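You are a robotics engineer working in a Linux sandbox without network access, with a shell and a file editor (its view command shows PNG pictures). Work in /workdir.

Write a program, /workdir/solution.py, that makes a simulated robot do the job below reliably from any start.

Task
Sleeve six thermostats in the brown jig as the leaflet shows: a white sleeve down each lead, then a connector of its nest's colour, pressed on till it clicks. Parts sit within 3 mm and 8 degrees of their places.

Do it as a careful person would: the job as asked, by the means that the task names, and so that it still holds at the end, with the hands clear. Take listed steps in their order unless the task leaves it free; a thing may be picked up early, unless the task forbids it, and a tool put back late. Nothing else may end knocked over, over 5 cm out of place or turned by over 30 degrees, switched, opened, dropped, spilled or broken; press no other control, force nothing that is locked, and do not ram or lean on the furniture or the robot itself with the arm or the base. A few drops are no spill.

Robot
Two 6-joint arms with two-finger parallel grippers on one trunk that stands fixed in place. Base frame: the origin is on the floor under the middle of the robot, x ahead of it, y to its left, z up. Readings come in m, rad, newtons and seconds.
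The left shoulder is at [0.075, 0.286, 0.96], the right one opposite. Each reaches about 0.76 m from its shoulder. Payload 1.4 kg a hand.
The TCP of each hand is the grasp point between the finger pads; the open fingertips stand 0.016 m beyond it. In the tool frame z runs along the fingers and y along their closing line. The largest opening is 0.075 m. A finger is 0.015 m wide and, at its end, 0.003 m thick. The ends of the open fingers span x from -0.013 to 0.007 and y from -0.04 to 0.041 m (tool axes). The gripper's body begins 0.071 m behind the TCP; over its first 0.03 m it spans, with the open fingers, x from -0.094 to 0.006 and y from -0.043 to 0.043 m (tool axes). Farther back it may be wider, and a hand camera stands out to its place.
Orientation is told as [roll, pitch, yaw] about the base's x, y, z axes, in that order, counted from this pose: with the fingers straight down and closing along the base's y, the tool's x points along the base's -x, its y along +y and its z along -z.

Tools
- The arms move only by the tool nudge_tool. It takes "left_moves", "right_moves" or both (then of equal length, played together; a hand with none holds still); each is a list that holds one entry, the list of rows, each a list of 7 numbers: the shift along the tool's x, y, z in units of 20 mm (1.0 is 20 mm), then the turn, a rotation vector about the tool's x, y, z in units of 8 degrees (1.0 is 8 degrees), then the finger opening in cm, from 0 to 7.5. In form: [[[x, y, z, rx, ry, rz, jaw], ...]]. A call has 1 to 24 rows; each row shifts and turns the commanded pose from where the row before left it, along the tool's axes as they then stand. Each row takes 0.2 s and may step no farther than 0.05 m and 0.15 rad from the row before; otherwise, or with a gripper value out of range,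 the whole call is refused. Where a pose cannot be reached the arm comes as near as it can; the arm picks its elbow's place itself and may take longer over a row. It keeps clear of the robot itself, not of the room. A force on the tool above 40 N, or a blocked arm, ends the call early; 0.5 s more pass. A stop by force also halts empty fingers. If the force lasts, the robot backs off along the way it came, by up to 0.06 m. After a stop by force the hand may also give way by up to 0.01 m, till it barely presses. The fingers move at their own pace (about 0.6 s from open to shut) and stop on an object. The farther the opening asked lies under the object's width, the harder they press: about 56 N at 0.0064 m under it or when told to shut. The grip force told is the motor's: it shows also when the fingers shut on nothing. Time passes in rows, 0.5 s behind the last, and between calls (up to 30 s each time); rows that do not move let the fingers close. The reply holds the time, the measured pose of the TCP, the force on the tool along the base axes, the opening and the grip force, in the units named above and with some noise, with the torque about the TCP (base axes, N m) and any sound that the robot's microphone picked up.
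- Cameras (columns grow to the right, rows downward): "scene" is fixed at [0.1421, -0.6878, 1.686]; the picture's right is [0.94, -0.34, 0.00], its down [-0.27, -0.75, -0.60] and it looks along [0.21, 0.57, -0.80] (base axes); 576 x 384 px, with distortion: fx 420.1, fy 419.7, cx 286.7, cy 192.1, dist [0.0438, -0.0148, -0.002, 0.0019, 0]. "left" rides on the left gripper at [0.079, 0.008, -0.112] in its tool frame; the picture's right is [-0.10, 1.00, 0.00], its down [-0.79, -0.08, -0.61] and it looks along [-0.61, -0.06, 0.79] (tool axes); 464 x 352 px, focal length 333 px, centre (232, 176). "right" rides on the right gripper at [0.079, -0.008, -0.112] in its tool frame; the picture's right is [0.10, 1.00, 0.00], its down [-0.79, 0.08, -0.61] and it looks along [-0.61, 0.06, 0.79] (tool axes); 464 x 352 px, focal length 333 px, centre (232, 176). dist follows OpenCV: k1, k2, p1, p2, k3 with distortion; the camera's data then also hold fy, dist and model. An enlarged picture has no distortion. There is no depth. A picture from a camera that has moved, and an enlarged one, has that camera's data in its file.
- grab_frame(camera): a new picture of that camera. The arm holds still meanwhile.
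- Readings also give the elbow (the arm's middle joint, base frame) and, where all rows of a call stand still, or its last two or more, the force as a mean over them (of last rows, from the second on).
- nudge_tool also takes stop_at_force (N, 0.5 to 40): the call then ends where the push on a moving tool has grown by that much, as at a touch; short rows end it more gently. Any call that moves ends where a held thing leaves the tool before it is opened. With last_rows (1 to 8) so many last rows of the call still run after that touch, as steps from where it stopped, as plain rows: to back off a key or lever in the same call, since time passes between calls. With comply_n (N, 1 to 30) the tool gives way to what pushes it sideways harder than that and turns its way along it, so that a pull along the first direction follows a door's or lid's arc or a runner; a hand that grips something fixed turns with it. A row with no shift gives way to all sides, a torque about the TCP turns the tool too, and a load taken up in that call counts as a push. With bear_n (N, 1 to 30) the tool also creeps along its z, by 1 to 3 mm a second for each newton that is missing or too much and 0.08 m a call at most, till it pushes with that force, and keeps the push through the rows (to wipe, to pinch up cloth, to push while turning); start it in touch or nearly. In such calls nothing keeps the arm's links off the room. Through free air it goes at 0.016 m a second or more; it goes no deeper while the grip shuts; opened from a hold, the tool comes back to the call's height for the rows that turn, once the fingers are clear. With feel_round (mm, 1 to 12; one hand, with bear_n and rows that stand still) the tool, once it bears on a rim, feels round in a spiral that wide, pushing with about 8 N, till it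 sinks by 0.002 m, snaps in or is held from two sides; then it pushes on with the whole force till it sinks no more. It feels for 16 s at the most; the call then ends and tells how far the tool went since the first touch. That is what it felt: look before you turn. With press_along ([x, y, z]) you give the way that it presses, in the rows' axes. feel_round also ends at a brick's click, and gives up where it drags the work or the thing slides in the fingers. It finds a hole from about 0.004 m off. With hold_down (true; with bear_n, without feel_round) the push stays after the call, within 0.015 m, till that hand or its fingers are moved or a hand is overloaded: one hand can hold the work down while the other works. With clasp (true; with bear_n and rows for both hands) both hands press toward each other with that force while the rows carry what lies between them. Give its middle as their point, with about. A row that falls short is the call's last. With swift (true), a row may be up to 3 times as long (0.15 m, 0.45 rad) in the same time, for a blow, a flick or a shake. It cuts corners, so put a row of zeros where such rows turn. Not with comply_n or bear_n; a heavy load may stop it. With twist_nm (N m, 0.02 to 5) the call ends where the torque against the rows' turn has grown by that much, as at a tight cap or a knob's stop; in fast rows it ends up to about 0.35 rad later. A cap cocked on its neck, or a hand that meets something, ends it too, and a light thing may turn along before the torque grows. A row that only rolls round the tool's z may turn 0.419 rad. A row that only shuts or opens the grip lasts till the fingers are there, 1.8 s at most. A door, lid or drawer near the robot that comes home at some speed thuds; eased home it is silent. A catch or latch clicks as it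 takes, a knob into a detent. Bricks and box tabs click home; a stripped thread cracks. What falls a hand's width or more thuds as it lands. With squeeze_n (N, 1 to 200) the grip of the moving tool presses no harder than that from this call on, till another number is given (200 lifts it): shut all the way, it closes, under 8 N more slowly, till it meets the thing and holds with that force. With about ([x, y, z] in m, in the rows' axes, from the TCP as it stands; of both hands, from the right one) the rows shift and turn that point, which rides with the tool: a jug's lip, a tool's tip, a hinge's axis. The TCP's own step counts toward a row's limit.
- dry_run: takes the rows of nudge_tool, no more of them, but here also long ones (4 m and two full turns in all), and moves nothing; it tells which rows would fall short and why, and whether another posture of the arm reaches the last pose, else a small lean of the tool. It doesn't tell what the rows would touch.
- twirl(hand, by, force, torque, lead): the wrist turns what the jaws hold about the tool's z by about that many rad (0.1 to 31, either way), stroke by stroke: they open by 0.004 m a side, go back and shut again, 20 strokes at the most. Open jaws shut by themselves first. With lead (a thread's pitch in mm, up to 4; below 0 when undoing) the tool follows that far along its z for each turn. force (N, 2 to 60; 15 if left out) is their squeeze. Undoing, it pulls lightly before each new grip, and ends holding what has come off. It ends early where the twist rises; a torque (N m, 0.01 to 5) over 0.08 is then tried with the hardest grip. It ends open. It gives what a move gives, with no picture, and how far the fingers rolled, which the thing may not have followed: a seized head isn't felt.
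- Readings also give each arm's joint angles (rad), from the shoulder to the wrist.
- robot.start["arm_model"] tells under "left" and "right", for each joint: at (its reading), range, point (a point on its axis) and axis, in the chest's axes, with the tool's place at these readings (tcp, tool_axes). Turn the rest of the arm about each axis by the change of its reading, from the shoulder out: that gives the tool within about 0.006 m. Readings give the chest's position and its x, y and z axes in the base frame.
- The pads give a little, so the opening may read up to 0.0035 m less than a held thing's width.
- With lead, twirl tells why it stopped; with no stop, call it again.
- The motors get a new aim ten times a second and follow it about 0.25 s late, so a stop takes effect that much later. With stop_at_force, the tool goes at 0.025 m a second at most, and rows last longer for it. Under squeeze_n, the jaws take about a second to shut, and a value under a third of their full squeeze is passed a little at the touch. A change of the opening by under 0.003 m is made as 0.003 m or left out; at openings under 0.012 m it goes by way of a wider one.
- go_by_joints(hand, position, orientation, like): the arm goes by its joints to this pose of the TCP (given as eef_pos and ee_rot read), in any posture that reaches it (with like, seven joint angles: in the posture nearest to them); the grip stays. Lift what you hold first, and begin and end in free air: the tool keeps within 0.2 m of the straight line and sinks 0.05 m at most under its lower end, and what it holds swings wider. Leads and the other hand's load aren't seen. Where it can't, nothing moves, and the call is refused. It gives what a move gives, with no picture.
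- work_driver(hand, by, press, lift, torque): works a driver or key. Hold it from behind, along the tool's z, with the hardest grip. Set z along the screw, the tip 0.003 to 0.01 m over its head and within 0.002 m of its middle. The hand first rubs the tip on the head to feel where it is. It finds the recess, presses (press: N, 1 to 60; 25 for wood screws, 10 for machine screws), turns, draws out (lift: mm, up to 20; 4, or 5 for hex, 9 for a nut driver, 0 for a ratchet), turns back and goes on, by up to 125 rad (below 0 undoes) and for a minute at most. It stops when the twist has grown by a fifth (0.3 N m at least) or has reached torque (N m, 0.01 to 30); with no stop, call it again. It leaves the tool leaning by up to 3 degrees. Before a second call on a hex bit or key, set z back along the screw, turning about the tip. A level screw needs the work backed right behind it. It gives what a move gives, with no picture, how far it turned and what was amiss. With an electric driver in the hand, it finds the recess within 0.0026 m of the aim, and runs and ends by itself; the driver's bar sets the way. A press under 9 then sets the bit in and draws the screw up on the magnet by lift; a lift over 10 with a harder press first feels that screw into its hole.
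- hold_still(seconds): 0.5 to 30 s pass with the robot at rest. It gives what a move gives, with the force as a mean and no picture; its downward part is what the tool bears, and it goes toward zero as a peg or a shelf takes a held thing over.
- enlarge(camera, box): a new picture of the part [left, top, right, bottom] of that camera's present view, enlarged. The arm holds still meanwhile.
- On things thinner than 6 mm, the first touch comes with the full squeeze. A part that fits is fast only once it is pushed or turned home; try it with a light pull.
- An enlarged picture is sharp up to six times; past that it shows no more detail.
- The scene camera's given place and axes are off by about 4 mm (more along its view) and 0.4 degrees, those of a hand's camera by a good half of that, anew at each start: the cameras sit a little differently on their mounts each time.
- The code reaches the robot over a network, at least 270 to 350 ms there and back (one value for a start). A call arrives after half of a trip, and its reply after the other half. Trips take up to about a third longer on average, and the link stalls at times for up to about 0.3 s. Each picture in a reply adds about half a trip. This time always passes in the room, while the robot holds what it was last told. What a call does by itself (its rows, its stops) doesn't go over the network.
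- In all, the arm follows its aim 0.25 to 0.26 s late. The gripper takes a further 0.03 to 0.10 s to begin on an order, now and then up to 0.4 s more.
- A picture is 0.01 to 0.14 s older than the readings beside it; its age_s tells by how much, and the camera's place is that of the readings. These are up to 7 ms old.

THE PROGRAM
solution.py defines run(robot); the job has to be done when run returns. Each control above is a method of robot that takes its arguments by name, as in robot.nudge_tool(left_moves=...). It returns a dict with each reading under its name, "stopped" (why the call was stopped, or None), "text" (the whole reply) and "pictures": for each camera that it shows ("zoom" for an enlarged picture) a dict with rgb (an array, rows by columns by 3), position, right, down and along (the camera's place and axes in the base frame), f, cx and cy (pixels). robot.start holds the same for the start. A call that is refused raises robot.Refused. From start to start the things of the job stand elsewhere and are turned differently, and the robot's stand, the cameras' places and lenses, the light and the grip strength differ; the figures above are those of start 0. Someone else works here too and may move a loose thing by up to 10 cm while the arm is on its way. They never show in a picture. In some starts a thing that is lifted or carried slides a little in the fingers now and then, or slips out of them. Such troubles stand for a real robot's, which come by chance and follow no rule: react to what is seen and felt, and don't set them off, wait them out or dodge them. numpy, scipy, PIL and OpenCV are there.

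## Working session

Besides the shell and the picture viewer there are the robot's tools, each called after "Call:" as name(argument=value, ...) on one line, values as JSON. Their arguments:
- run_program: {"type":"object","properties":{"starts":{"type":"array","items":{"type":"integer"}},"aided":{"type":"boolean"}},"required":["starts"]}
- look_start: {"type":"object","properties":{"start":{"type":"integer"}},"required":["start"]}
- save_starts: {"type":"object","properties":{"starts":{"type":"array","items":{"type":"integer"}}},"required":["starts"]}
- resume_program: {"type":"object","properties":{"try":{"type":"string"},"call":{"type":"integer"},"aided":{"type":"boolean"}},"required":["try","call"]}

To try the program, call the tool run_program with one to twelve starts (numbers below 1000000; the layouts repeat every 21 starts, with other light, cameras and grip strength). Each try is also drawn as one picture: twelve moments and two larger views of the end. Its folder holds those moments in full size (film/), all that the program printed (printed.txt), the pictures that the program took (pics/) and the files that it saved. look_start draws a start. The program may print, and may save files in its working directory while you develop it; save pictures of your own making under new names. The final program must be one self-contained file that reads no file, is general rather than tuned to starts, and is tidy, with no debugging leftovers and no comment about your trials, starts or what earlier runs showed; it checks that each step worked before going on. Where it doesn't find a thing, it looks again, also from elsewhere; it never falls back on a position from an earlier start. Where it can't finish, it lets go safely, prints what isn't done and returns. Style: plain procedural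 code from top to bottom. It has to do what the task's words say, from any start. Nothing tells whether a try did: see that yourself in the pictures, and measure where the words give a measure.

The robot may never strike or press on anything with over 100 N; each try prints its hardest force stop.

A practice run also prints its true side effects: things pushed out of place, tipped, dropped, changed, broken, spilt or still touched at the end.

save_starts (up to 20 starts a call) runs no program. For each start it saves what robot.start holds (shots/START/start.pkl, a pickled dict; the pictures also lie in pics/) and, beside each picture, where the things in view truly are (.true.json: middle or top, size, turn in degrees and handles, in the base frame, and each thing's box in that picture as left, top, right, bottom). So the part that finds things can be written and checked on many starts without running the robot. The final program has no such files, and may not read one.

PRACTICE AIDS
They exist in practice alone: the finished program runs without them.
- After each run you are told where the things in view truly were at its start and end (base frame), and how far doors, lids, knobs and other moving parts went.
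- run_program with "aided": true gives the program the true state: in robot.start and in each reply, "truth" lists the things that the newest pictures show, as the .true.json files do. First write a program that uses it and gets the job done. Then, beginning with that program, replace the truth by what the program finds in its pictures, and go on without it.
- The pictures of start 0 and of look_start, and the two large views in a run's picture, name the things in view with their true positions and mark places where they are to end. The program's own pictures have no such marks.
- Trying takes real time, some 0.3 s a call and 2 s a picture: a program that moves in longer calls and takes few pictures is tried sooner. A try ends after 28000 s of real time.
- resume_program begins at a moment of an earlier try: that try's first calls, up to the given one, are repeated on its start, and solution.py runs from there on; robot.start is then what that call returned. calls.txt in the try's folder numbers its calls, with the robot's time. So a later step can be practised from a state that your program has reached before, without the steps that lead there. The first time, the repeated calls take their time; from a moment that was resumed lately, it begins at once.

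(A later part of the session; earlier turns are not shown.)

```bash
cd /workdir && cat src/70_handle.py src/80_start.py
```

```text
# ---------------------------------------------------------------- handling

RODS = dict(thermostat=[((0, 0, 9), (0, 0, 93), 2.5), ((-11, 4.5, 4.5), (11, 4.5, 4.5), 4.5), ((-11, -4.5, 4.5), (11, -4.5, 4.5), 4.5)],
            sleeve=[((0, 0, 2), (0, 0, 64), 2.5)],
            connector=[((0, 0, 3.5), (0, 0, 16), 4.5), ((0, 0, 16), (0, 0, 24), 2.2)])


def rods_of(part):
    return [(*placed(part["frame"], np.array([a, b]) * MM), radius * MM) for a, b, radius in RODS[part["kind"]]]


def grip_of(tool, part):
    """A part's frame as the tool has it. A round part is taken to have its x on the side to which the fingers point."""
    inverse = np.swapaxes(tool[1], -1, -2)
    axes = inverse @ part["frame"][1]
    if part["kind"] != "thermostat":
        y = unit(np.cross(axes[..., 2], (1e-3, 0, 1)))
        axes = np.stack([np.cross(y, axes[..., 2]), y, axes[..., 2]], -1)
    return dot((part["frame"][0] - tool[0])[..., None, :], inverse), axes


def tool_for(frame, grip):
    axes = frame[1] @ np.swapaxes(grip[1], -1, -2)
    return frame[0] - dot(axes, grip[0][..., None, :]), axes


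def carried(tool, grip):
    return placed(tool, grip[0]), tool[1] @ grip[1]


def note_grip(arm, part, grip):
    part["held"], part["grip"] = arm["side"], grip
    arm["load"] = np.array([(*point, radius) for a, b, radius in rods_of(dict(part, frame=grip))
                            for point in np.linspace(a, b, int(norm(b - a) / (4 * MM)) + 2)])


def settle(arm, p, axes, within=0.5 * MM, about=None, tries=6):
    """Bring the hand exactly to a nearby pose, against the friction of the joints."""
    about = p if about is None else about
    for _ in range(tries):
        here = tool_pose(arm)
        spin = turn_of(axes @ here[1].T)
        point = placed(here, local((p, axes), about))
        if norm(about - point) < within and norm(spin) < 0.7 * DEG:
            return True
        gain = 0.9 if norm(about - point) > 3 * MM else 0.6
        if step(arm, gain * (about - point), gain * spin * (norm(spin) > 0.5 * DEG), point, rest=1)["stopped"]:
            raise Trouble("the %s hand met something" % arm["side"])
    return False


def lower(arm, point, goal, drop, pace=1.5 * MM):
    """Lower the hand by drop, keeping a point of it over the goal. Tells whether it came to bear on something.

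    A soft posture shows that by lagging behind its command, a stiff one by the force.
    """
    first, lag, forces = placed(tool_pose(arm), point)[2], np.inf, [max(arm["force"][2], 2)]
    for _ in range(int(drop / pace) + 8):
        here = placed(tool_pose(arm), point)
        if first - here[2] > drop - 0.4 * MM:
            return False
        down = min(pace, max(drop - first + here[2], 1 * MM))
        if step(arm, 0.5 * flat(goal - here) - down * UP, rest=1)["stopped"]:
            return True
        behind = arm["reading"][0][2] - arm["aim"][0][2]
        log("   lower", (placed(tool_pose(arm), point) - goal) / MM, behind / MM, arm["force"]) #dbg
        if behind > max(lag, 0.5 * MM) + 3 * MM or arm["force"][2] > max(np.median(forces), 2) + 7:
            return True
        lag = min(lag, behind)
        forces.append(arm["force"][2])
    return True


def ease_off(arm):
    """Take most of the push out of a hand that bears on something."""
    step(arm, arm["reading"][0] - arm["aim"][0], rest=1)


def wiggle(arm, about, radius, twist):
    """Stir the commanded pose round in a spiral that opens and closes again."""
    p, axes = arm["aim"]
    lever = tool_pose(arm)[0] - about
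    poses = []
    for i in range(1, 23):
        size = min(i / 8, 1, (22 - i) / 6)
        spin = yawed(size * twist * np.sin(i * 0.6))
        poses.append((p + size * radius * yawed(i * 0.95)[:, 0] + spin @ lever - lever, spin @ axes))
    return play(arm, poses, 1)


def in_own_view(arm, point):
    return in_picture(camera_of(arm), project(camera_of(arm), point), 25)


def line_up(arm, part, grip, above):
    """Look at a part from just before the grasp and bring the fingers exactly round it."""
    kind, along = part["kind"], 0 if stands(part) else 2
    for _ in range(3):
        before, quality = part["frame"], 0
        if shows_colour(part) and in_own_view(arm, middle_of(part)):
            view = look_closely(arm, middle_of(part), 0.075)
            frame, quality, margin = fit_either_way([unhidden(view, part)], part, across_sight(view, part), 5 * MM)
            if frame[1][:, along] @ before[1][:, along] < 0 and margin < 0.03 or frame[1][2, 2] < -0.7:
                frame = reversed_frame(dict(part, frame=frame))
        if quality < 0.55 and kind != "connector":
            spot, axis = placed(before, local(before, tool_for(before, grip)[0])[2] * UP), before[1][:, 2]
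            view = look_closely(arm, spot, 0.07)
            radius = SLEEVE_RADIUS if kind == "sleeve" else LEAD_RADIUS
            toward_camera = axis if not stands(part) and grip[1][0, 2] > 0 else -axis
            _, aside, quality = find_rod(view, spot + 20 * MM * toward_camera, spot, radius, 7 * MM, 2 * MM)
            frame = (before[0] + aside * across_view(view, spot, -toward_camera), before[1])
        log("  line up", world.get("shots"), (frame[0] - before[0]) / MM if quality else "", quality) #dbg
        if quality < 0.5:
            raise Trouble("the %s is not between the fingers" % kind)
        part["frame"] = frame
        if frame[1][:, along] @ before[1][:, along] < np.cos(20 * DEG):
            raise Trouble("the %s lies otherwise than was thought" % kind)
        p, axes = tool_for(frame, grip)
        off = norm(flat(p - tool_pose(arm)[0]))
        settle(arm, p + above * UP, axes, 0.8 * MM, tries=3)
        if off < 3.5 * MM:
            return


def grasp(part, move):
    """Close a hand on a part as planned."""
    arm, grip, (p, axes) = move["arm"], move["grip"], move["pose"]
    part.update(frame=carried((p, axes), grip), tried=part.get("tried", []) + [axes], examined=None)
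    arm["jaw"] = move["opening"]
    to_floor = p[2] - support_under(p + 13 * MM * axes[:, 2]) - tip_depth(axes, move["opening"])
    travel(arm, p + (0 if stands(part) else 14 * MM) * UP, axes)
    line_up(arm, part, grip, 0 if stands(part) else 5 * MM)
    if not stands(part):
        p, axes = tool_for(part["frame"], grip)
        if lower(arm, np.zeros(3), p, tool_pose(arm)[0][2] - p[2] + (5 * MM if to_floor < 2 * MM else 0)):
            # What the fingertips have touched tells how far along the line of sight the part truly is.
            sight = unit(middle_of(part) - camera_of(arm)["pose"][0])
            higher = tool_pose(arm)[0][2] + 0.5 * MM - p[2] + to_floor
            shift = flat(sight) * higher * sight[2] / (0.25 + sight[2] ** 2) + higher * UP
            log("  touch", shift / MM) #dbg
            if higher > 6 * MM:
                raise Trouble("the fingers came down on top of the %s" % part["kind"])
            part["frame"] = (part["frame"][0] + shift, part["frame"][1])
            ease_off(arm)
            settle(arm, p + shift + 0.3 * MM * UP, axes, 1 * MM, tries=2)
    set_jaw(arm, 0)
    log("shut", part["kind"], arm["opening"] / MM) #dbg
    if not move["width"] - PAD_GIVE < arm["opening"] < move["width"] + 1.5 * MM:
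        set_jaw(arm, move["opening"])
        raise Trouble("the fingers did not close on the %s" % part["kind"])
    tool = tool_pose(arm)
    between = placed(part["frame"], local(part["frame"], tool[0])[2] * UP if move["width"] < CONNECTOR_LENGTH else 13 * MM * UP)
    part["frame"] = (part["frame"][0] - local(tool, between)[1] * tool[1][:, 1], part["frame"][1])
    arm["width"], part["origin"] = move["width"], part["frame"]
    note_grip(arm, part, grip_of(tool, part))


def lift(arm, part):
    """Lift a grasped part a little, and see that it has come along and how it sits in the fingers."""
    step(arm, 0.025 * UP, pace=0.004, rest=1)
    lifted = dict(part, frame=carried(tool_pose(arm), part["grip"]))
    if shows_colour(part) and in_own_view(arm, middle_of(lifted)):
        view = unhidden(look_closely(arm, middle_of(lifted), 0.09), part)
        frame, quality = fit_part([view], lifted, across_sight(view, lifted))
        log("  held", view["n"], (frame[0] - lifted["frame"][0]) / MM, quality) #dbg
        if quality > 0.6:
            part["frame"] = frame
            note_grip(arm, part, grip_of(tool_pose(arm), part))
        elif part["kind"] == "thermostat" and fit_part([view], part, across_sight(view, part), 5 * MM)[1] > 0.65:
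            step(arm, -0.022 * UP, pace=0.004, rest=1)
            let_go(arm, part, part["frame"])
            raise Trouble("the thermostat did not come along")


def let_go(arm, part, frame):
    """Open the fingers as wide as the things round them allow, and rise."""
    part.update(held=None, frame=frame, examined=None, detail=0)
    arm["load"] = None
    p, axes = tool_pose(arm)
    rising = (p + np.outer((3, 15, 35, 60), MM * UP), np.array([axes] * 4))
    set_jaw(arm, max(arm["width"] + np.array([8, 14, 22, 32]) * MM,
                     key=lambda opening: np.minimum(clearance(arm, *rising, opening)[0], 0.012).min() - 0.02 * opening))
    up = way_up(arm, tool_pose(arm), CRUISE)
    if up and way_is_free(arm, up, True):
        follow(arm, up[1:], 10 * MM)


def set_down(arm, part, frame):
    """Put a held part on the bench in this frame."""
    p, axes = tool_for(frame, part["grip"])
    travel(arm, p + 12 * MM * UP, axes)
    settle(arm, p + 6 * MM * UP, axes, 1.2 * MM, tries=3)
    if lower(arm, part["grip"][0], frame[0], 15 * MM, 2 * MM):
        ease_off(arm)
    part.pop("hole", None)
    let_go(arm, part, frame)


# ---------------------------------------------------------------- getting ready

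# The robot's own body: the plate that the arms stand on, the pole between them, and the head.
ROBOT_BODY = [((np.zeros(3), np.eye(3)), low, high) for low, high in (
    ((-0.15, -0.43, 0.78), (0.165, 0.43, 0.895)), ((-0.12, -0.05, 0.85), (0.025, 0.05, 1.5)), ((-0.2, -0.12, 1.45), (0.06, 0.12, 1.6)))]


def wake_up(robot):
    """Get to know the arms and the cameras."""
    world.update(robot=robot, boxes=list(ROBOT_BODY), screens=ROBOT_BODY[:1], supports=[], parts=[], forgotten=[], doubted=set())
    for side in SIDES:
        arms[side] = new_arm(side, robot.start)
        arms[side]["white"] = white_balance(robot.start["pictures"][side]["rgb"])
    take_readings(robot.start)
    scene = new_view(robot.start["pictures"]["scene"], np.ones(3))
    world["scene"], world["white"] = scene["pose"], white_balance(scene["rgb"])


def calibrate_hand(arm):
    """Raise the hand toward the wall to find how its camera sits, and fold the arm away."""
    for swing, pitch in ((0, 0.7), (-0.4, 0.5), (0.4, 0.5), (0, 0.3)):
        travel(arm, *pose_at(arm, [swing, -0.1, 1.3, pitch, 0, 0]))
        if calibrate_camera(arm):
            break
    park(arm)


def seek(find):
    """Look with the scene camera till find gives something, with the arms swung elsewhere for each new try."""
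    for swing in (0.9, 1.5, 0.2, 0.9):
        for arm in arms.values():
            park(arm, swing)
        result = find()
        if result is not None:
            return result
    return None


def sight_jig():
    x = find_jig(look(None))
    if x is None:
        return None
    view = look_closely(None, level_frame(x, JIG_TOP)[0], 0.55)
    x, share = fit_level(view, JIG_EDGES, x, JIG_TOP, (8, 4, 2, 2))
    world["jig"] = level_frame(x, JIG_TOP)
    log("jig", x * 1000, share, dot_colours(view).max(1)) #dbg
    return [COLOURS[i] for i in dot_colours(view).argmax(1)] if share > 0.4 and dot_colours(view).max(1).min() > 0.2 else None


def sight_holder():
    x = find_holder(look(None, placed(world["jig"], (0, -0.2, 0)), 2))
    if x is None:
        return None
    x, share = fit_level(look_closely(None, level_frame(x, HOLDER_TOP)[0], 0.35), HOLDER_EDGES, x, HOLDER_TOP, (8, 4, 2, 2))
    log("holder", local(world["jig"], level_frame(x, HOLDER_TOP)[0]) * 1000, share) #dbg
    return level_frame(x, HOLDER_TOP)


def find_bench():
    """Find the jig, the holder with its sleeves and the leaflet, and mark what the arms must keep away from."""
    colours = seek(sight_jig)
    if colours is None:
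        raise Trouble("the jig was not found")
    jig, world["colours"] = world["jig"], colours
    holder = world["holder"] = seek(sight_holder)
    if holder is None:
        raise Trouble("the sleeves were not found")
    x = seek(lambda: find_leaflet(look(None)))
    if x is None:
        raise Trouble("the leaflet was not found, so the way past it is unknown")
    log("leaflet", local(jig, level_frame(x, TABLE)[0]) * 1000, wrap(x[2] - heading(jig[1][:, 0])) / DEG) #dbg
    width, height = LEAFLET_SIZE[0] / 2 + 5 * MM, LEAFLET_SIZE[1] + 5 * MM
    leaflet = ((level_frame(x, TABLE)[0], yawed(x[2]) @ turn([0, LEAFLET_LEAN, 0])), (-4 * MM, -width, 0), (0.2, width, height))
    world["supports"] = [(jig, (-0.032, -0.156, -0.02), (0.024, 0.156, 0)), (holder, (-0.084, -0.062, -0.02), (0.084, 0.062, 0))]
    wall = (jig, (0.41, -2, -0.1), (1, 2, 2))
    neighbour = [(jig, (-0.15, NEIGHBOUR, -0.1), (1, 2, 0.04)), (jig, (0.08, 0.52, -0.1), (1, 2, 0.27))]
    world["screens"] += [leaflet]
    world["boxes"] += [leaflet, wall] + neighbour + world["supports"]
    world["parts"] += [dict(kind="sleeve", hole=hole, frame=(placed(holder, hole - HOLE_DEPTH * UP), holder[1]))
                       for hole in HOLDER_SLEEVES]


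def true_up(arm):
    """Look at the jig from several sides, to learn how the hand truly stands."""
    sights = []
    for y in (0, 0.06, -0.06, 0, 0.1, -0.1):
        if len(arm["sightings"]) < 3:
            target = placed(world["jig"], (0, y, 0))
            view = go_and_look(arm, target, (), sights, 0.025 if arm["sightings"] else 0.06)
            log("true up", arm["side"], view["n"], view.get("located"), view.get("fit", [0])[:2]) #dbg
            sights.append(unit(target - view["pose"][0]))
    if not arm["sightings"]:
        raise Trouble("the %s hand's camera does not see the jig" % arm["side"])
    park(arm)
```

```bash
cd /workdir && cat src/75_fit.py
```

```text
# ---------------------------------------------------------------- fitting the parts

# How far the joints give under a torque (rad per N m): at their motors, which the readings show, and beyond them.
MOTOR_GIVE = 1 / np.array([350, 350, 350, 13, 13, 13])
HIDDEN_GIVE = np.array([1.2, 1.2, 1.2, 5, 5, 5]) * 1e-3


def in_nest(nest, *kinds):
    return [part for part in world["parts"] if part.get("nest") == nest and (part["kind"] in kinds or not kinds)]


def post_watcher(part, nest, unlike):
    """Bring the free hand's camera to where it sees the work at a nest from the side, or else make way for the scene camera.

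    Returns the watch: the arm whose camera it is (None for the scene camera) and its line of sight. None if no camera can see.
    """
    arm = arms[part["held"]]
    watcher, spot = other_arm(arm), work_spots(part["kind"], nest)[0]
    watcher["jaw"] = WATCHING_JAW
    for number, (_, pose) in zip(range(65), watch_poses(arm, part, nest, tool_pose(arm), unlike)):
        if np.sqrt(number) % 1 == 0 and find_way(watcher, pose):
            travel(watcher, *pose)
            return dict(arm=watcher, sight=unit(spot - camera_of(watcher)["pose"][0]))
    park(watcher)
    if (np.isfinite(watching_cost(world["scene"][0], arm, part, nest, tool_pose(arm))[0])
            and not blocked(world["scene"][0], spot, balls_of(watcher, tool_pose(watcher), WATCHING_JAW)).any()):
        return dict(arm=None, sight=unit(spot - world["scene"][0]))
    return None


def measure_thermostat(arm, watch, part):
    """Find where the held thermostat is over the jig. Its lead can only tilt between the pads."""
    tool = tool_pose(arm)
    foot, axes = carried(tool, part["grip"])
    closing = tool[1][:, 1]
    part["frame"] = (foot, turn(np.cross(axes[:, 2], unit(axes[:, 2] - (axes[:, 2] @ closing) * closing))) @ axes)
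    views = [look_closely(who, middle_of(part), 0.125) for who in [arm] + ([watch["arm"]] if watch else [])]
    views = [unhidden(view, part) for view in views if not view["arm"] or locate_camera(view, 1 * DEG)]
    tool = tool_pose(arm)
    part["frame"] = (placed(tool, part["grip"][0]), part["frame"][1])
    ways = freedom(5 * MM * np.eye(3), [0.03 * closing, 0.2 * UP])
    frame, quality = fit_part(views, part, ways, 5 * MM) if len(views) > 1 else (None, 0)
    if quality < 0.55 and views and views[0]["arm"] is arm:
        frame, quality = fit_part(views[:1], part, across_sight(views[0], part), 5 * MM)
    log("  thermostat", [view["n"] for view in views], frame and (frame[0] - part["frame"][0]) / MM, frame and turn_of(frame[1] @ part["frame"][1].T) / DEG, quality) #dbg
    if quality < 0.55:
        raise Trouble("the thermostat in the hand could not be made out")
    part["frame"] = frame
    note_grip(arm, part, grip_of(tool, part))


def seat(arm, watch, part, nest):
    """Put the held thermostat into its nest."""
    foot, axes = nest_frame(nest)
    for _ in range(4):
        before = carried(tool_pose(arm), part["grip"])
        measure_thermostat(arm, watch, part)
        over = foot + 8 * MM * UP
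        settle(arm, *tool_for((over, axes), part["grip"]), about=over, tries=4)
        if norm(flat(part["frame"][0] - before[0])) < 1.2 * MM and norm(flat(part["frame"][0] - foot)) < 4 * MM:
            break
    for _ in range(3):
        lower(arm, part["grip"][0], foot, 14 * MM)
        if placed(tool_pose(arm), part["grip"][0])[2] < foot[2] + 1.5 * MM:
            break
        wiggle(arm, foot, 2 * MM, 2.5 * DEG)
    ease_off(arm)
    measure_thermostat(arm, watch, part)
    off, spin = part["frame"][0] - foot, turn_of(part["frame"][1] @ axes.T)
    log("seated?", off / MM, spin / DEG) #dbg
    if norm(flat(off)) > 2.5 * MM or off[2] > 3 * MM or norm(spin) > 6 * DEG:
        raise Trouble("the thermostat did not go into its nest")


def find_sleeved_lead(view, sleeve_top, top):
    """How far a lead that comes out of a sleeve lies aside, and how clearly it shows. Either may be lost in its background."""
    side = across_view(view, top)

    def lead(near, reach):
        _, aside, clear = find_rod(view, sleeve_top + near * side + 1 * MM * UP, top + near * side, LEAD_RADIUS, reach, 0.5 * MM)
        return near + aside, clear

    def sleeve(near, reach):
        _, aside, clear = find_rod(view, sleeve_top + near * side - 30 * MM * UP, sleeve_top + near * side, SLEEVE_RADIUS, reach, 1 * MM)
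        return near + aside, clear

    by_lead, by_sleeve = lead(0, 6 * MM), sleeve(0, 6 * MM)
    inner, outer = max((by_lead, sleeve(by_lead[0], 1 * MM)), (lead(by_sleeve[0], 1 * MM), by_sleeve),
                       key=lambda pair: pair[0][1] + pair[1][1])
    log("      sleeved", np.array(inner) / (MM, 1), np.array(outer) / (MM, 1)) #dbg
    return inner if inner[1] > min(outer[1], 0.55) else outer


def lead_correction(view, kind, tip, foot):
    """The shift that puts a picture's camera right, told by where a lead shows in it under a part's foot."""
    top, ends = tip + (min(foot[2] - tip[2], 0) - 2 * MM) * UP, []
    if kind == "connector":
        ends.append((tip - (LEAD_TOP - SLEEVE_FOOT - SLEEVE_LENGTH) * UP, SLEEVE_RADIUS))
        aside, clear = find_sleeved_lead(view, ends[0][0], top)
    else:
        _, aside, clear = find_rod(view, top - 30 * MM * UP, top, LEAD_RADIUS, 6 * MM, 1 * MM)
    log("    lead", view["n"], aside / MM, clear) #dbg
    if clear < 0.45:
        raise Trouble("the lead does not show")
    shift = -aside * across_view(view, tip)
    if foot[2] - tip[2] > 1 * MM + CONNECTOR_RADIUS * np.tan(np.arcsin(unit(view["pose"][0] - tip)[2])) * (kind == "connector"):
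        ends.append((tip - 0.8 * MM * UP, LEAD_RADIUS))
    for end, radius in ends:
        _, below, plain = find_end(shifted(view, shift), (end, turn([np.pi, 0, 0])), radius, 8 * MM, (0.9 * MM, 6 * MM))
        log("      end", radius / MM, below / MM, plain) #dbg
        if plain > 0.45:
            return shift + below * UP
    return shift


def shifted(view, shift):
    return dict(view, pose=(view["pose"][0] + shift, view["pose"][1]))


def measure_over(arm, watch, part, tip, reach):
    """Find by two cameras where the held sleeve or connector is, as measured from a lead. Returns by how much it was off."""
    frame, kind = carried(tool_pose(arm), part["grip"]), part["kind"]
    axis = frame[1][:, 2]
    radius, length = (SLEEVE_RADIUS, 22 * MM) if kind == "sleeve" else (CONNECTOR_RADIUS, 7 * MM)
    views = [look_closely(who, (tip + frame[0]) / 2 - 5 * MM * UP, 0.1) for who in (arm, watch["arm"])]
    if "shift" not in watch:
        watch["shift"] = lead_correction(views[1], kind, tip, frame[0])
    ways, misses, leans = [], [], []
    for view in (shifted(views[0], lead_correction(views[0], kind, tip, frame[0])), shifted(views[1], watch["shift"])):
        side = across_view(view, tip)
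        beside, above, quality = find_end(view, frame, radius, min(length, 8 * MM), (reach, (2 if kind == "sleeve" else 1.3) * reach))
        foot, lean = frame[0] + beside * side + above * axis, 0
        if kind == "sleeve" or view["arm"] is not arm:
            low, high, clear = find_rod(view, foot + 0.5 * MM * axis, foot + length * axis, radius, 2 * MM, 0.25 * length)
            if clear > 0.5:
                beside, lean = beside + low, (high - low) / length
        log("  over", view["n"], "part", beside / MM, above / MM, lean / DEG, quality) #dbg
        if quality < 0.45:
            raise Trouble("the end of the %s does not show" % kind)
        upward = np.cross(unit(tip - view["pose"][0]), side)
        ways += [side, 0.1 * upward]
        misses += [beside, 0.1 * above * (upward @ axis)]
        leans += [lean if kind == "sleeve" else np.clip(lean * ramp(abs(lean), 0.5 * DEG, 4 * DEG), -6 * DEG, 6 * DEG), 0]
    shift = np.linalg.lstsq(ways, misses, rcond=None)[0]
    spin = np.cross(axis, np.linalg.lstsq(ways, leans, rcond=None)[0])
    part["frame"] = (frame[0] + shift, turn(spin) @ frame[1])
    note_grip(arm, part, grip_of(tool_pose(arm), part))
    log("  foot", (part["frame"][0] - tip) / MM, part["frame"][1][:2, 2] / DEG) #dbg
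    return norm(flat(shift))


def upright_over(arm, part, foot):
    """The tool pose near the present one in which the held part stands upright at foot."""
    frame = carried(tool_pose(arm), part["grip"])
    return tool_for((foot, turn(np.cross(frame[1][:, 2], UP)) @ frame[1]), part["grip"])


def start_on_lead(arm, watch, part, tip, depth):
    """Bring the held part's lower end over a lead's tip and down onto it."""
    if watch is None:
        raise Trouble("no second camera can see the lead")
    over = tip + 4 * MM * UP
    for number in range(5):
        surprise = measure_over(arm, watch, part, tip, (4 if number else 9) * MM)
        settle(arm, *upright_over(arm, part, over), 0.6 * MM, about=over, tries=4)
        if number and surprise < 1.3 * MM:
            break
    else:
        raise Trouble("the cameras do not agree on where the %s is" % part["kind"])
    lower(arm, part["grip"][0], tip, placed(tool_pose(arm), part["grip"][0])[2] - tip[2] + depth)
    try:
        measure_over(arm, watch, part, tip, 5 * MM)
    except Trouble:
        part["frame"] = carried(tool_pose(arm), part["grip"])
    off = part["frame"][0] - tip
    log("on lead?", off / MM) #dbg
    if norm(flat(off)) > dict(sleeve=2.5, connector=4)[part["kind"]] * MM or off[2] > dict(sleeve=-3.5, connector=-1)[part["kind"]] * MM:
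        raise Trouble("the %s did not go onto the lead" % part["kind"])


def thread(arm, watch, part, nest):
    """Slide the held sleeve down a lead, as far as the hand can go."""
    tip = lead_tip(nest)
    start_on_lead(arm, watch, part, tip, 9 * MM)
    p, axes = tool_pose(arm)
    drops = np.linspace(0, part["frame"][0][2] - fitted_frame("sleeve", nest)[0][2] - 4 * MM, 15)
    path = (p - drops[:, None] * UP, np.array([axes] * len(drops)))
    near, far = clearance(dict(arm, load=None), *path, 0.016, [part] + in_nest(nest))
    free = np.cumprod((near > 2 * MM) & (far > 3 * MM) & (joint_room(arm, *path) > 0.03)).sum()
    lower(arm, part["grip"][0], tip, max(drops[free - 1] if free else 0, 12 * MM), 7 * MM)


def give_under_push(arm, point, give):
    """Shift of a point of the hand, and the hand's turn, by which the joints give when it pushes down with one newton."""
    tool = tool_pose(arm)
    basis = error_basis(arm, *tool)[:, :6]
    basis[:3] += np.cross(basis[3:].T, point - tool[0]).T
    return basis @ (give * -basis[2])


def press(arm, watch, part, nest):
    """Press the held connector down its lead till it clicks, keeping it straight as the arm gives."""
    tip = lead_tip(nest)
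    foot, push, sunk, resting, clicked, on_the_tip = part["frame"][0], 3.0, 0.0, 0, False, False
    part["nest"] = nest
    hidden_before, strayed = give_under_push(arm, foot, HIDDEN_GIVE) * push, np.zeros(3)
    while push < 36 and resting < 2 and norm(flat(foot - tip)) < 5 * MM and not (on_the_tip and push > 10):
        frame = carried(tool_pose(arm), part["grip"])
        more = 4 if arm["force"][2] < 20 else 3
        hidden_now = give_under_push(arm, frame[0], HIDDEN_GIVE) * push - hidden_before
        axis = turn(-hidden_now[3:]) @ frame[1][:, 2]
        ahead = give_under_push(arm, frame[0], MOTOR_GIVE + HIDDEN_GIVE) * more
        if norm(arm["aim"][0] + ahead[:3] - arm["reading"][0]) > 0.088:
            break
        reply = step(arm, ahead[:3] + 0.7 * flat(tip - frame[0] + hidden_now[:3] - strayed) - sunk * UP,
                     ahead[3:] + 0.7 * np.cross(axis, UP), frame[0], pace=0.004, rest=2)
        clicked = clicked or "snap" in reply["text"] or "click" in reply["text"]
        if reply["stopped"]:
            break
        push += more
        guess = placed(tool_pose(arm), part["grip"][0]) - give_under_push(arm, foot, HIDDEN_GIVE)[:3] * push + hidden_before[:3]
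        guess, height, quality = flat(guess + strayed) + (foot[2] - 2 * MM) * UP, foot[2], 0
        if watch:
            view = shifted(look_closely(watch["arm"], tip - 5 * MM * UP, 0.1), watch["shift"])
            beside, above, quality = find_end(view, (guess, np.eye(3)), CONNECTOR_RADIUS, 6 * MM, (3.5 * MM, 6 * MM))
            if quality > 0.45:
                strayed += beside * across_view(view, tip)
                guess, height = guess + beside * across_view(view, tip), guess[2] + above
        sunk, foot = max(foot[2] - height, 0), flat(guess) + height * UP
        on_the_tip = not clicked and quality > 0.45 and foot[2] > tip[2] - 3.2 * MM and push < 12
        resting += clicked or foot[2] < tip[2] - CONNECTOR_DEPTH + 1 * MM
        log("  press", world.get("shots"), push, (foot - tip) / MM, strayed / MM, quality, arm["force"], norm(arm["aim"][0] - arm["reading"][0]) / MM) #dbg
        if clicked and foot[2] < tip[2] - CONNECTOR_DEPTH + 1.5 * MM:
            break
    unloaded = upright_over(arm, part, tip + (foot[2] - tip[2] - 1 * MM) * UP)
    play(arm, straight(arm["aim"], reading_for(arm, *unloaded), 0.008, 0.04), 1)
    settle(arm, *upright_over(arm, part, flat(tip) + placed(tool_pose(arm), part["grip"][0])[2] * UP), 1.2 * MM, tries=3)
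    if on_the_tip:
        del part["nest"]
        raise Trouble("the connector stands on the lead's tip")
    part["clicked"] = clicked


def fit(part, nests, costs):
    """Fit a held part at one of these nests and let it go."""
    arm, kind, grip, failures = arms[part["held"]], part["kind"], part["grip"], []
    while len(failures) < (8 if kind == "sleeve" else 4):
        move = plan_fitting(part, nests, costs, failures)
        if move is None:
            break
        nest, watch = move["nest"], None
        log("FIT", kind, nest, move["cost"], pitch_of(move["over"][1]) / DEG) #dbg
        try:
            travel(arm, *move["over"])
            world["doubted"].add(nest)
            watch = post_watcher(part, nest, [failure["watch"]["sight"] for failure in failures if failure["watch"]])
            if kind == "thermostat":
                seat(arm, watch, part, nest)
            elif kind == "sleeve":
                thread(arm, watch, part, nest)
            else:
                start_on_lead(arm, watch, part, lead_tip(nest), 6 * MM)
                press(arm, watch, part, nest)
        except Trouble as trouble:
            log("TROUBLE in fit:", trouble) #dbg
            if "nest" in part or arm["load"] is None:
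                raise
            failures.append(dict(move, watch=watch))
            step(arm, max(move["over"][0][2] - tool_pose(arm)[0][2], 0) * UP, pace=0.004, rest=1)
            note_grip(arm, part, grip)
        else:
            return leave_fitted(part, nest)
    raise Trouble("the %s could not be fitted" % kind)


def leave_fitted(part, nest):
    """Let go of a part that is in its nest or on its lead, and have it checked."""
    part.update(nest=nest, good=False)
    part.pop("hole", None)
    world["doubted"].add(nest)
    let_go(arms[part["held"]], part, fitted_frame(part["kind"], nest))


def press_again(part):
    """Take hold of a connector that is on its lead but not home, and press it anew."""
    part["fails"] += 1
    move = choose_move(part, fitting_goals(part, [part["nest"]])[0], 0)
    if move is None:
        raise Trouble("the connector cannot be reached on its lead")
    log("PRESS AGAIN", part["nest"], move["arm"]["side"]) #dbg
    go_and_look(move["arm"], middle_of(part), in_nest(part["nest"]), elevation=40 * DEG)
    grasp(part, move)
    press(move["arm"], None, part, part["nest"])
    leave_fitted(part, part["nest"])


def as_it_should_be(view, part):
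    """Whether a picture shows a fitted part in its place; None if it does not show it at all."""
    foot, axes = fitted_frame(part["kind"], part["nest"])
    if part["kind"] == "sleeve":
        sleeve, lead = (find_rod(view, foot + 8 * MM * UP, foot + 58 * MM * UP, radius, 3 * MM, 2 * MM)[2]
                        for radius in (SLEEVE_RADIUS, LEAD_RADIUS))
        log("  verify sleeve", view["n"], sleeve, lead) #dbg
        return sleeve > max(lead - 0.03, 0.5) or None
    ways = ON_LEVEL if part["kind"] == "thermostat" else freedom([5 * MM * across_view(view, foot), 8 * MM * UP])
    frame, quality = fit_part([unhidden(view, part)], dict(part, frame=(foot, axes)), ways, 6 * MM)
    log("  verify", part["kind"], view["n"], (frame[0] - foot) / MM, turn_of(frame[1] @ axes.T)[2] / DEG, quality, part.get("clicked")) #dbg
    if quality < 0.5:
        return None
    if part["kind"] == "thermostat":
        return norm(frame[0] - foot) < 2.8 * MM and norm(turn_of(frame[1] @ axes.T)) < 7 * DEG
    part["frame"] = (foot + (frame[0] - foot)[2] * UP, axes)
    return norm(flat(frame[0] - foot)) < 4 * MM and frame[0][2] - foot[2] < (4 if part.get("clicked") else 2.2) * MM


def verify(nest):
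    """Look at the part that was fitted last at a nest, from more sides if it does not look right, and note what is amiss."""
    part = max(in_nest(nest), key=lambda one: KINDS.index(one["kind"]))
    target, elevation = middle_of(part), (60 if part["kind"] == "thermostat" else 35) * DEG
    sights, verdicts = [], []
    while len(sights) < 3 and not any(verdicts):
        arm = best_eye(target, in_nest(nest), sights, elevation)
        go_and_look(arm, target, in_nest(nest), sights, elevation=elevation)
        view = look_closely(arm, target, 0.13)
        if part["kind"] == "thermostat":
            locate_camera(view, 1 * DEG)
        sights.append(unit(target - view["pose"][0]))
        verdicts.append(as_it_should_be(view, part))
    part["good"] = any(verdicts)
    log("VERIFIED" if part["good"] else "AMISS", part["kind"], nest, verdicts) #dbg
    if not part["good"] and part["kind"] == "thermostat":
        del part["nest"]
    elif all(verdict is None for verdict in verdicts):
        forget(part)
```

```bash
cd /workdir && cat src/90_job.py; cat x0.py x1.py x6.py; cat t24.py
```

```text
# ---------------------------------------------------------------- the job

MOST_TRIES = 7


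def open_nests(kind, colour=None):
    """The nests that are ready for a part of this kind, and for a connector, of this colour."""
    return [nest for nest in range(6) if len(in_nest(nest)) == KINDS.index(kind)
            and (kind != "connector" or colour in (None, world["colours"][nest]))]


def nests_for(part):
    """The nests that will need a part like this one; all if it is one too many."""
    return [nest for nest in range(6) if not in_nest(nest, part["kind"])
            and (part["kind"] != "connector" or world["colours"][nest] == part["colour"])] or list(range(6))


def candidates(kind):
    return [part for part in loose(kind) if open_nests(kind, part.get("colour")) and part.get("fails", 0) < MOST_TRIES]


def lacking(kind):
    """Whether too few parts of this kind, or connectors of some colour, are known that may yet be fitted."""
    wanted = [world["colours"][nest] * (kind == "connector") for nest in range(6) if not in_nest(nest, kind)]
    known = [part["colour"] if kind == "connector" else "" for part in loose(kind) if part.get("fails", 0) < MOST_TRIES]
    return any(wanted.count(colour) > known.count(colour) for colour in wanted)


def inspect(part, arm=None):
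    """Look closely at a part with the hand that is given, or with the one that gets there best."""
    if part.get("fails", 0) > 2:
        part.pop("hole", None)
    how = examine_holder if "hole" in part else examine if shows_colour(part) else examine_rod
    how(arm or best_eye(middle_of(part), [part]), part)


def plan_and_take(part, plan):
    """Take a part as plan(sides) chooses, after a fresh look with the hand that does it. Returns the move, or None."""
    fresh = not part.get("examined")
    if fresh:
        inspect(part)
    move = plan(SIDES)
    if move and not (fresh and move["arm"]["side"] == part["examined"]):
        inspect(part, move["arm"])
        move = plan([move["arm"]["side"]])
    if move:
        log("TAKE", part["kind"], part.get("colour"), move["arm"]["side"], "cost", move["cost"], "pitch", pitch_of(move["pose"][1]) / DEG, "grip", local(part["frame"], move["pose"][0]) / MM, move["opening"] / MM) #dbg
        grasp(part, move)
        lift(move["arm"], part)
    return move


def put_away(part):
    """Put a held part on a free place from which it is easy to fit, or else back where it came from."""
    arm = arms[part["held"]]
    move = choose_move(part, bench_goals(part, nests_for(part)), 0.02)
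    log("ASIDE", part["kind"], move and move["frame"][0] * 1000) #dbg
    set_down(arm, part, move["frame"] if move else part["origin"])
    if move:
        part.update(moves=part.get("moves", 0) + 1, tried=[])


def move_aside(part):
    """Move a part to a better place. Tells whether there was a way to."""
    if plan_and_take(part, lambda sides: choose_move(part, bench_goals(part, nests_for(part)), 0.02, False, sides)):
        put_away(part)
        return True
    return False


def by_the_jig(part):
    return box_gap(middle_of(part), *world["supports"][0])


def in_the_way(part):
    """Whether a connector has to be moved before the thermostats stand in the jig."""
    if support_under(middle_of(part)) == JIG_TOP:
        return True
    if by_the_jig(part) > 0.14 or part.get("moves"):
        return False
    if not part.get("examined"):
        inspect(part)
    move = when_jig_is_full(choose_move, part, *fitting_goals(part, nests_for(part))[:2])
    return move is None or move["cost"] > 2.5


def clear_the_jig():
    """Move the connectors that lie on the jig or close by it. Returns what it costs to fill each nest before the rest are gone."""
    costs = np.zeros(6)
    for part in sorted(loose("connector"), key=by_the_jig):
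        if any(part is other for other in world["parts"]) and not part.get("harmless"):
            part["hitches"] = part.get("hitches", 0) + 1
            if part["hitches"] <= MOST_TRIES:
                part["harmless"] = not in_the_way(part)
                if part["harmless"] or move_aside(part):
                    continue
                part["hitches"] -= 1
            distances = norm(flat(np.array([nest_frame(nest)[0] for nest in range(6)]) - middle_of(part)))
            on_jig = support_under(middle_of(part)) == JIG_TOP
            costs += np.where(on_jig & (distances < 30 * MM), np.inf, 6 * ramp(-distances, -0.15, -0.05))
    return costs


def fit_next(kind):
    """Fit one more part of a kind, or bring one nearer to that. Tells whether there was one to work on."""
    costs = clear_the_jig() if kind == "thermostat" else np.zeros(6)
    if not candidates(kind) or np.isinf(costs[open_nests(kind)]).all():
        return False
    part = min(candidates(kind), key=lambda one: by_the_jig(one) + 0.3 * one.get("fails", 0) - one.get("moves", 0) * (kind == "thermostat"))
    part["fails"] = part.get("fails", 0) + 1
    nests = open_nests(kind, part.get("colour"))
    limit = np.inf if "hole" in part else 5 + 2 * part.get("moves", 0) + part["fails"] + costs[nests].min()

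    def plan(sides):
        move = plan_fitting(part, nests, costs, sides=sides) if part["kind"] == kind else None
        return move if move and move["cost"] < limit else None

    if plan_and_take(part, plan):
        fit(part, nests, costs)
    elif part["kind"] == kind and "hole" not in part and move_aside(part):
        part["fails"] -= 0.5
    return True


def empty_the_hands():
    """After a mishap, put down what is held. What has slipped out right over its nest may have dropped into place."""
    for part in [part for part in world["parts"] if part.get("held")]:
        arm = arms[part["held"]]
        foot = carried(tool_pose(arm), part["grip"])[0]
        below = [nest for nest in open_nests(part["kind"], part.get("colour")) if norm(flat(lead_tip(nest) - foot)) < 8 * MM]
        if "nest" in part:
            leave_fitted(part, part["nest"])
        elif arm["load"] is not None:
            put_away(part)
        elif below:
            log("LOST over its nest", part["kind"], foot * 1000) #dbg
            leave_fitted(part, below[0])
        else:
            log("LOST", part["kind"], foot * 1000) #dbg
            forget(part)
            let_go(arm, part, (flat(foot) + TABLE * UP, np.eye(3)))


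def search(kind):
    """Look for missing parts, first with the scene camera and then all over the bench with the hands' cameras, beginning
    where the last one got lost. Tells whether they were found."""
    log("SEARCH", kind) #dbg
    last = ([world["jig"][0]] + [middle_of(part) for part in world["forgotten"] if part["kind"] == kind])[-1]
    places = placed(world["jig"], grid((-0.24, -0.12, 0, 0.12, 0.27), (-0.4, -0.2, 0, 0.2, 0.38), TABLE - JIG_TOP)).reshape(-1, 3)
    checked = []

    def look_over(views):
        if kind in PALE:
            follow_streaks(views, kind, checked)

    attempt(look_over, survey())
    for place in sorted([flat(last) + TABLE * UP, *places], key=lambda one: norm(one - last)):
        if lacking(kind) and room_gap((place + 0.03 * UP)[None], world["parts"])[0] > 0:
            attempt(lambda: look_over([go_and_look(best_eye(place), place, elevation=55 * DEG)]))
    return not lacking(kind)


def attempt(function, *arguments):
    """Tells whether a step went through."""
    try:
        function(*arguments)
        return True
    except Trouble as trouble:
        log("TROUBLE:", trouble) #dbg
        print("A step failed:", trouble)
        return False


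def next_step(progress):
    """Do what is most pressing: clear up after a mishap, check what was just fitted, look for what is missing, or fit more.

    progress counts for each kind how often it was sought in vain.
    """
    empty_the_hands()
    while world["doubted"]:
        nest = world["doubted"].pop()
        if in_nest(nest):
            verify(nest)
    slack = [part for nest in range(6) for part in in_nest(nest, "connector") if not part["good"] and part["fails"] < MOST_TRIES]
    missing = [kind for kind in KINDS if lacking(kind) and progress[kind] < 1]
    kinds = [kind for kind in KINDS if open_nests(kind) and progress[kind] < 3]
    if kinds and kinds[0] != progress.get("stage"): progress["stage"] = kinds[0]; checkpoint(kinds[0]) #dbg
    if slack:
        press_again(slack[0])
    elif missing or kinds:
        if missing or not fit_next(kinds[0]):
            kind = (missing or kinds)[0]
            progress[kind] += 1
            progress[kind] -= 0.8 * search(kind)
    elif not progress["checked"]:
        progress["checked"], world["doubted"] = True, set(range(6))
    else:
        progress["over"] = True


def do_job():
    progress = dict(dict.fromkeys(KINDS, 0), checked=False, over=False)
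    for _ in range(120):
        if not progress["over"]:
            attempt(next_step, progress)


def stand_back():
    empty_the_hands()
    for arm in arms.values():
        park(arm)


def report():
    lacking = ["nest %d: %s %s" % (nest + 1, kind, "not rightly fitted" if in_nest(nest, kind) else "missing")
               for nest in range(6) for kind in KINDS if not any(part["good"] for part in in_nest(nest, kind))]
    print("Not done: " + "; ".join(lacking) if lacking else "All six thermostats are sleeved and have their connectors.")


def run(robot):
    wake_up(robot)
    steps = [(calibrate_hand, arm) for arm in arms.values()] + [(find_bench,), (survey,)] + [(true_up, arm) for arm in arms.values()]
    if all(any(attempt(*one) for _ in range(3)) for one in steps):
        do_job()
    any(attempt(stand_back) for _ in range(4))
    report()
def setup(robot):
    np.set_printoptions(linewidth=250,suppress=True,precision=2)
    world.update(robot=robot,boxes=[((np.zeros(3),np.eye(3)),(-0.15,-0.43,0.78),(0.165,0.43,0.895))],parts=[])
    for side in SIDES: arms[side]=new_arm(side,robot.start)
    take_readings(robot.start)
    for a in arms.values():a['aim']=a['reading']
    v=new_view(robot.start['pictures']['scene'],np.ones(3));world['scene']=v['pose'];world['white']=white_balance(v['rgb'])
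    for a in arms.values():
        a['white']=white_balance(robot.start['pictures'][a['side']]['rgb'])
        travel(a,*pose_at(a,[0,-0.1,1.3,0.7,0,0]));calibrate_camera(a)
        park(a)
    v=look(None);x=find_jig(v)
    world['jig']=level_frame(x,JIG_TOP)
    v=look(None,world['jig'][0],2.5);x,q=fit_level(v,JIG_EDGES,x,JIG_TOP,(8,4,2,2));log('jig',x*1000,q)
    world['jig']=level_frame(x,JIG_TOP);world['colours']=[COLOURS[i] for i in dot_colours(v).argmax(1)]
    v=look(None,placed(world['jig'],(0,-0.2,0)),2);h=find_holder(v)
    world['holder']=level_frame(h,HOLDER_TOP)
    v=look(None,world['holder'][0],4);h,q=fit_level(v,HOLDER_EDGES,h,HOLDER_TOP,(8,4,2,2));world['holder']=level_frame(h,HOLDER_TOP)
    world['boxes']+=[(world['jig'],(-0.032,-0.156,-0.02),(0.024,0.156,0)),(world['holder'],(-0.084,-0.062,-0.02),(0.084,0.062,0.0)),((placed(world['jig'],(0.17,0,-0.014)),world['jig'][1]@turn(np.array([0,0.52,0]))),(0,-0.25,0),(0.3,0.9,0.31))]
    rng=np.random.default_rng(1)
    for a in arms.values():
        n=0
        for k in range(3000):
            R=tool_axes(rng.uniform(-2.5,2.5),rng.uniform(-0.2,0.9));T=placed(world['jig'],(0,rng.uniform(-0.1,0.1),0))
            d=R@a['mount'][1]@unit(np.array([rng.uniform(-0.2,0.2),-0.27,1]));p=T-d*rng.uniform(0.2,0.32)-R@a['mount'][0]
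            if joint_room(a,p,R)<0.1 or lowest_point(a,p,R)[0]<0.865 or min(clearance(a,p,R,0.075))[0]<0.02:continue
            try:travel(a,p,R)
            except Trouble as e:log(e);continue
            v=look(a);ok=locate_camera(v,7*DEG if n==0 else 3*DEG)
            n+=1
            if n==3:break
        park(a)
def dump(name):
    pickle.dump(({k:v for k,v in world.items() if k!='robot'},arms),open(name,'wb'))
class Wrap:
    def __init__(s,robot,start): s.r=robot;s.start=start;s.n=0
    def __getattr__(s,k):
        f=getattr(s.r,k)
        if k=='Refused':return f
        def g(**kw):
            r=f(**kw);s.last=r
            odd=[l[:200] for l in r['text'].splitlines() if not l.startswith(('left_','right_','chest','truth','clock','left j','right j','taken','stops so')) and 'of its own' not in l]
            if odd:log('   TEXT',k,odd)
            return r
        return g
def restore(robot,name,start):
    np.set_printoptions(linewidth=250,suppress=True,precision=2)
    w,a=pickle.load(open(name,'rb'));world.update(w);arms.update(a)
    for q in arms.values():q['parked']=q['parked'] or 0;q['parking']=False
    world['robot']=Wrap(robot,pickle.load(open(start,'rb')));take_readings(robot.start)
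def seen(name=''):
    return [t for t in world['robot'].last.get('truth',[]) if name in t['name']]
def view_pose(a,T,dist,yaw,pitch,up=0.0):
    R=tool_axes(yaw,pitch);d=R@a['mount'][1]@unit(np.array([0,-up,1]));return T-d*dist-R@a['mount'][0],R
def show(name=''):
    log(*['\n   %s %s yaw %s tilt %s z %s'%(t['name'][-12:],t['centre'],t['yaw'],t['tilt'],t['foot_top_z']) for t in seen(name)])

def parts5():
    o=np.array([-0.0045,-0.001,0]);P=[]
    for x,y,yaw in ((0.478,0.196,160),(0.632,0.037,178),(0.585,0.182,124),(0.432,-0.044,-168),(0.692,0.234,-1),(0.402,0.019,-120)):
        P.append(dict(kind='thermostat',colour='yellow',frame=(np.array([x,y,0.74])+o,yawed(yaw*DEG))))
    for h in HOLDER_SLEEVES:P.append(dict(kind='sleeve',frame=(placed(world['holder'],h-16*MM*UP),np.eye(3))))
    for c,p,yaw in (('red',(0.486,-0.074,0.753),-153),('blue',(0.369,-0.328,0.745),162),('yellow',(0.508,-0.117,0.759),48),('blue',(0.503,-0.274,0.745),178),('red',(0.373,-0.223,0.745),-81),('yellow',(0.423,-0.244,0.745),-45)):
        R=yawed(yaw*DEG)@turn(np.array([0,np.pi/2,0]));P.append(dict(kind='connector',colour=c,frame=(np.array(p)+o-0.013*R[:,2],R)))
    world['parts']=P;return P
def say(r,a):
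    log(r['stopped'],'tcp',tool_pose(a)[0]*1000,'F',a['force'],'open',a['opening']*1000,r[a['side']+'_gripper_force'],'lag',(a['aim'][0]-a['reading'][0])*1000,[l[:300] for l in r['text'].splitlines() if not l.startswith(('left_','right_','chest','clock','truth','left j','right j','taken')) and 'of its own' not in l])

def near(name,p,d=0.04):
    T=world['robot'].grab_frame(camera='scene').get('truth',[])
    log(*['%s %s yaw %s tilt %s z %s'%(t['name'][-12:],t['centre'],t['yaw'],t['tilt'],t['foot_top_z']) for t in T if name in t['name'] and norm(flat(np.array(t['centre'])-p))<d])
import sys
def checkpoint(name):
    dump(name+'.pkl');world['robot'].hold_still(seconds=0.5);log('CHECKPOINT',name)
real_run=run
def guarded(robot,f):
    np.set_printoptions(linewidth=250,suppress=True,precision=2)
    out=sys.stdout;sys.stdout=open('log.txt','w')
    try:f()
    except Exception:
        traceback.print_exc(file=sys.stdout);print('EXC',traceback.format_exc().splitlines()[-1],file=out)
    sys.stdout.flush()
    t=open('log.txt').read()
    print('cpu %.0f'%time.process_time(),'nests',[len(in_nest(n)) for n in range(6)],'good',sum(bool(p.get('good')) for p in world['parts']),'troubles',t.count('TROUBLE'),'lost',t.count('LOST'),'amiss',t.count('AMISS'),'clock %.0f'%world['clock'],'aside',t.count('ASIDE'),file=out)
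    dump('end.pkl')
def run(robot):
    pickle.dump(robot.start,open('start.pkl','wb'))
    guarded(robot,lambda:real_run(Wrap(robot,robot.start)))
def job(robot):
    wake_up(Wrap(robot,robot.start))
    steps = [(calibrate_hand, arm) for arm in arms.values()] + [(find_bench,), (survey,)] + [(true_up, arm) for arm in arms.values()]
    for one in steps:attempt(*one)
    do_job();any(attempt(stand_back) for _ in range(4));report()
real_travel=travel;DROPS={'thermostat':[2,5],'sleeve':[2,5],'connector':[3]};COUNT={}
real_fit=fit
def fit(part,nests,costs):
    kind=part['kind'];COUNT[kind]=COUNT.get(kind,0)+1
    if COUNT[kind] in DROPS[kind]:
        arm=arms[part['held']];rng=np.random.default_rng(int(world['clock']))
        move=plan_fitting(part,nests,costs)
        way=move and find_way(arm,move['over'])
        if way:
            poses=way[0][:max(2,int(len(way[0])*rng.uniform(0.3,0.9)))]
            follow(arm,poses,0.01)
        load=arm['load'];arm['load']=None;set_jaw(arm,0.03);world['robot'].hold_still(seconds=1)
        log('DROPPED ON PURPOSE',kind,carried(tool_pose(arm),part['grip'])[0]*1000)
        raise Trouble('dropped')
    real_fit(part,nests,costs)
def run(robot):
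    pickle.dump(robot.start,open('start.pkl','wb'))
    guarded(robot,lambda:job(robot))
exec(open('/workdir/dv.py').read())
import glob,re
def feats(v,px,w):
    mm=MM*v['f']/norm(on_level(v,np.array(v['rgb'].shape[1::-1])/2,TABLE)-v['pose'][0])
    al=unit(px[1]-px[0]);ac=np.array([-al[1],al[0]]);line=np.linspace(*px,40)[2:-2]
    L=np.log(v['rgb']+15)
    mid=np.max([sample(L,line+t*mm*ac) for t in (-0.5,0,0.5)],0)
    sides=[sample(L,line+s*((w/MM/2+1.2)*mm+1)*ac) for s in (-1,1)]
    con=np.minimum(*[mid.min(1)-s.min(1) for s in sides])
    bench=np.log(np.median(v['grey'][v['free']>0.5])+15)
    return np.array([w/MM,norm(px[1]-px[0])/mm,np.percentile(con,25),np.median(con),np.median(mid.max(1)-mid.min(1)),np.median(mid.min(1))-bench])
R=[]
for run in ('034_start0','034_start7','034_start10','034_start5','035_start0','035_start10','035_start14','035_start7'):
    ns=[]
    for l in open(f'runs/{run}/log.txt'):
        if '  views' in l:ns.append(int(l.split()[-1]))
        if '  streaks' in l:ns.append(int(l.split()[2]))
    ns=ns[:50]
    if run[2]=='5':ns+=[n for n in range(15,400) if pickle.load(open(f'runs/{run}/v{n:03d}.pkl','rb'))['arm'] is None][:30]
    for n in ns:
        v=load(run,n)
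        if v['arm']:v['pose']=pickle.load(open(f'runs/{run}/v{n:03d}.pkl','rb'))['pose']
        for px,w in streaks_in(v,[]):
            P=resting_place(v,px.mean(0),5*MM)
            if behind_something(v['pose'][0],P) or not in_work_area(P):continue
            f=feats(v,px,w)
            if f[1]<30:continue
            c=px.mean(0);r=max(norm(px[1]-px[0])*0.7,20)
            im=draw(v,scale=1,pts=[(px,'red')],text=' ').crop((c[0]-r,c[1]-r,c[0]+r,c[1]+r)).resize((80,80))
            R.append((run,n,v['arm'] is None,f,im))
pickle.dump(R,open('t24.pkl','wb'));print(len(R))
```

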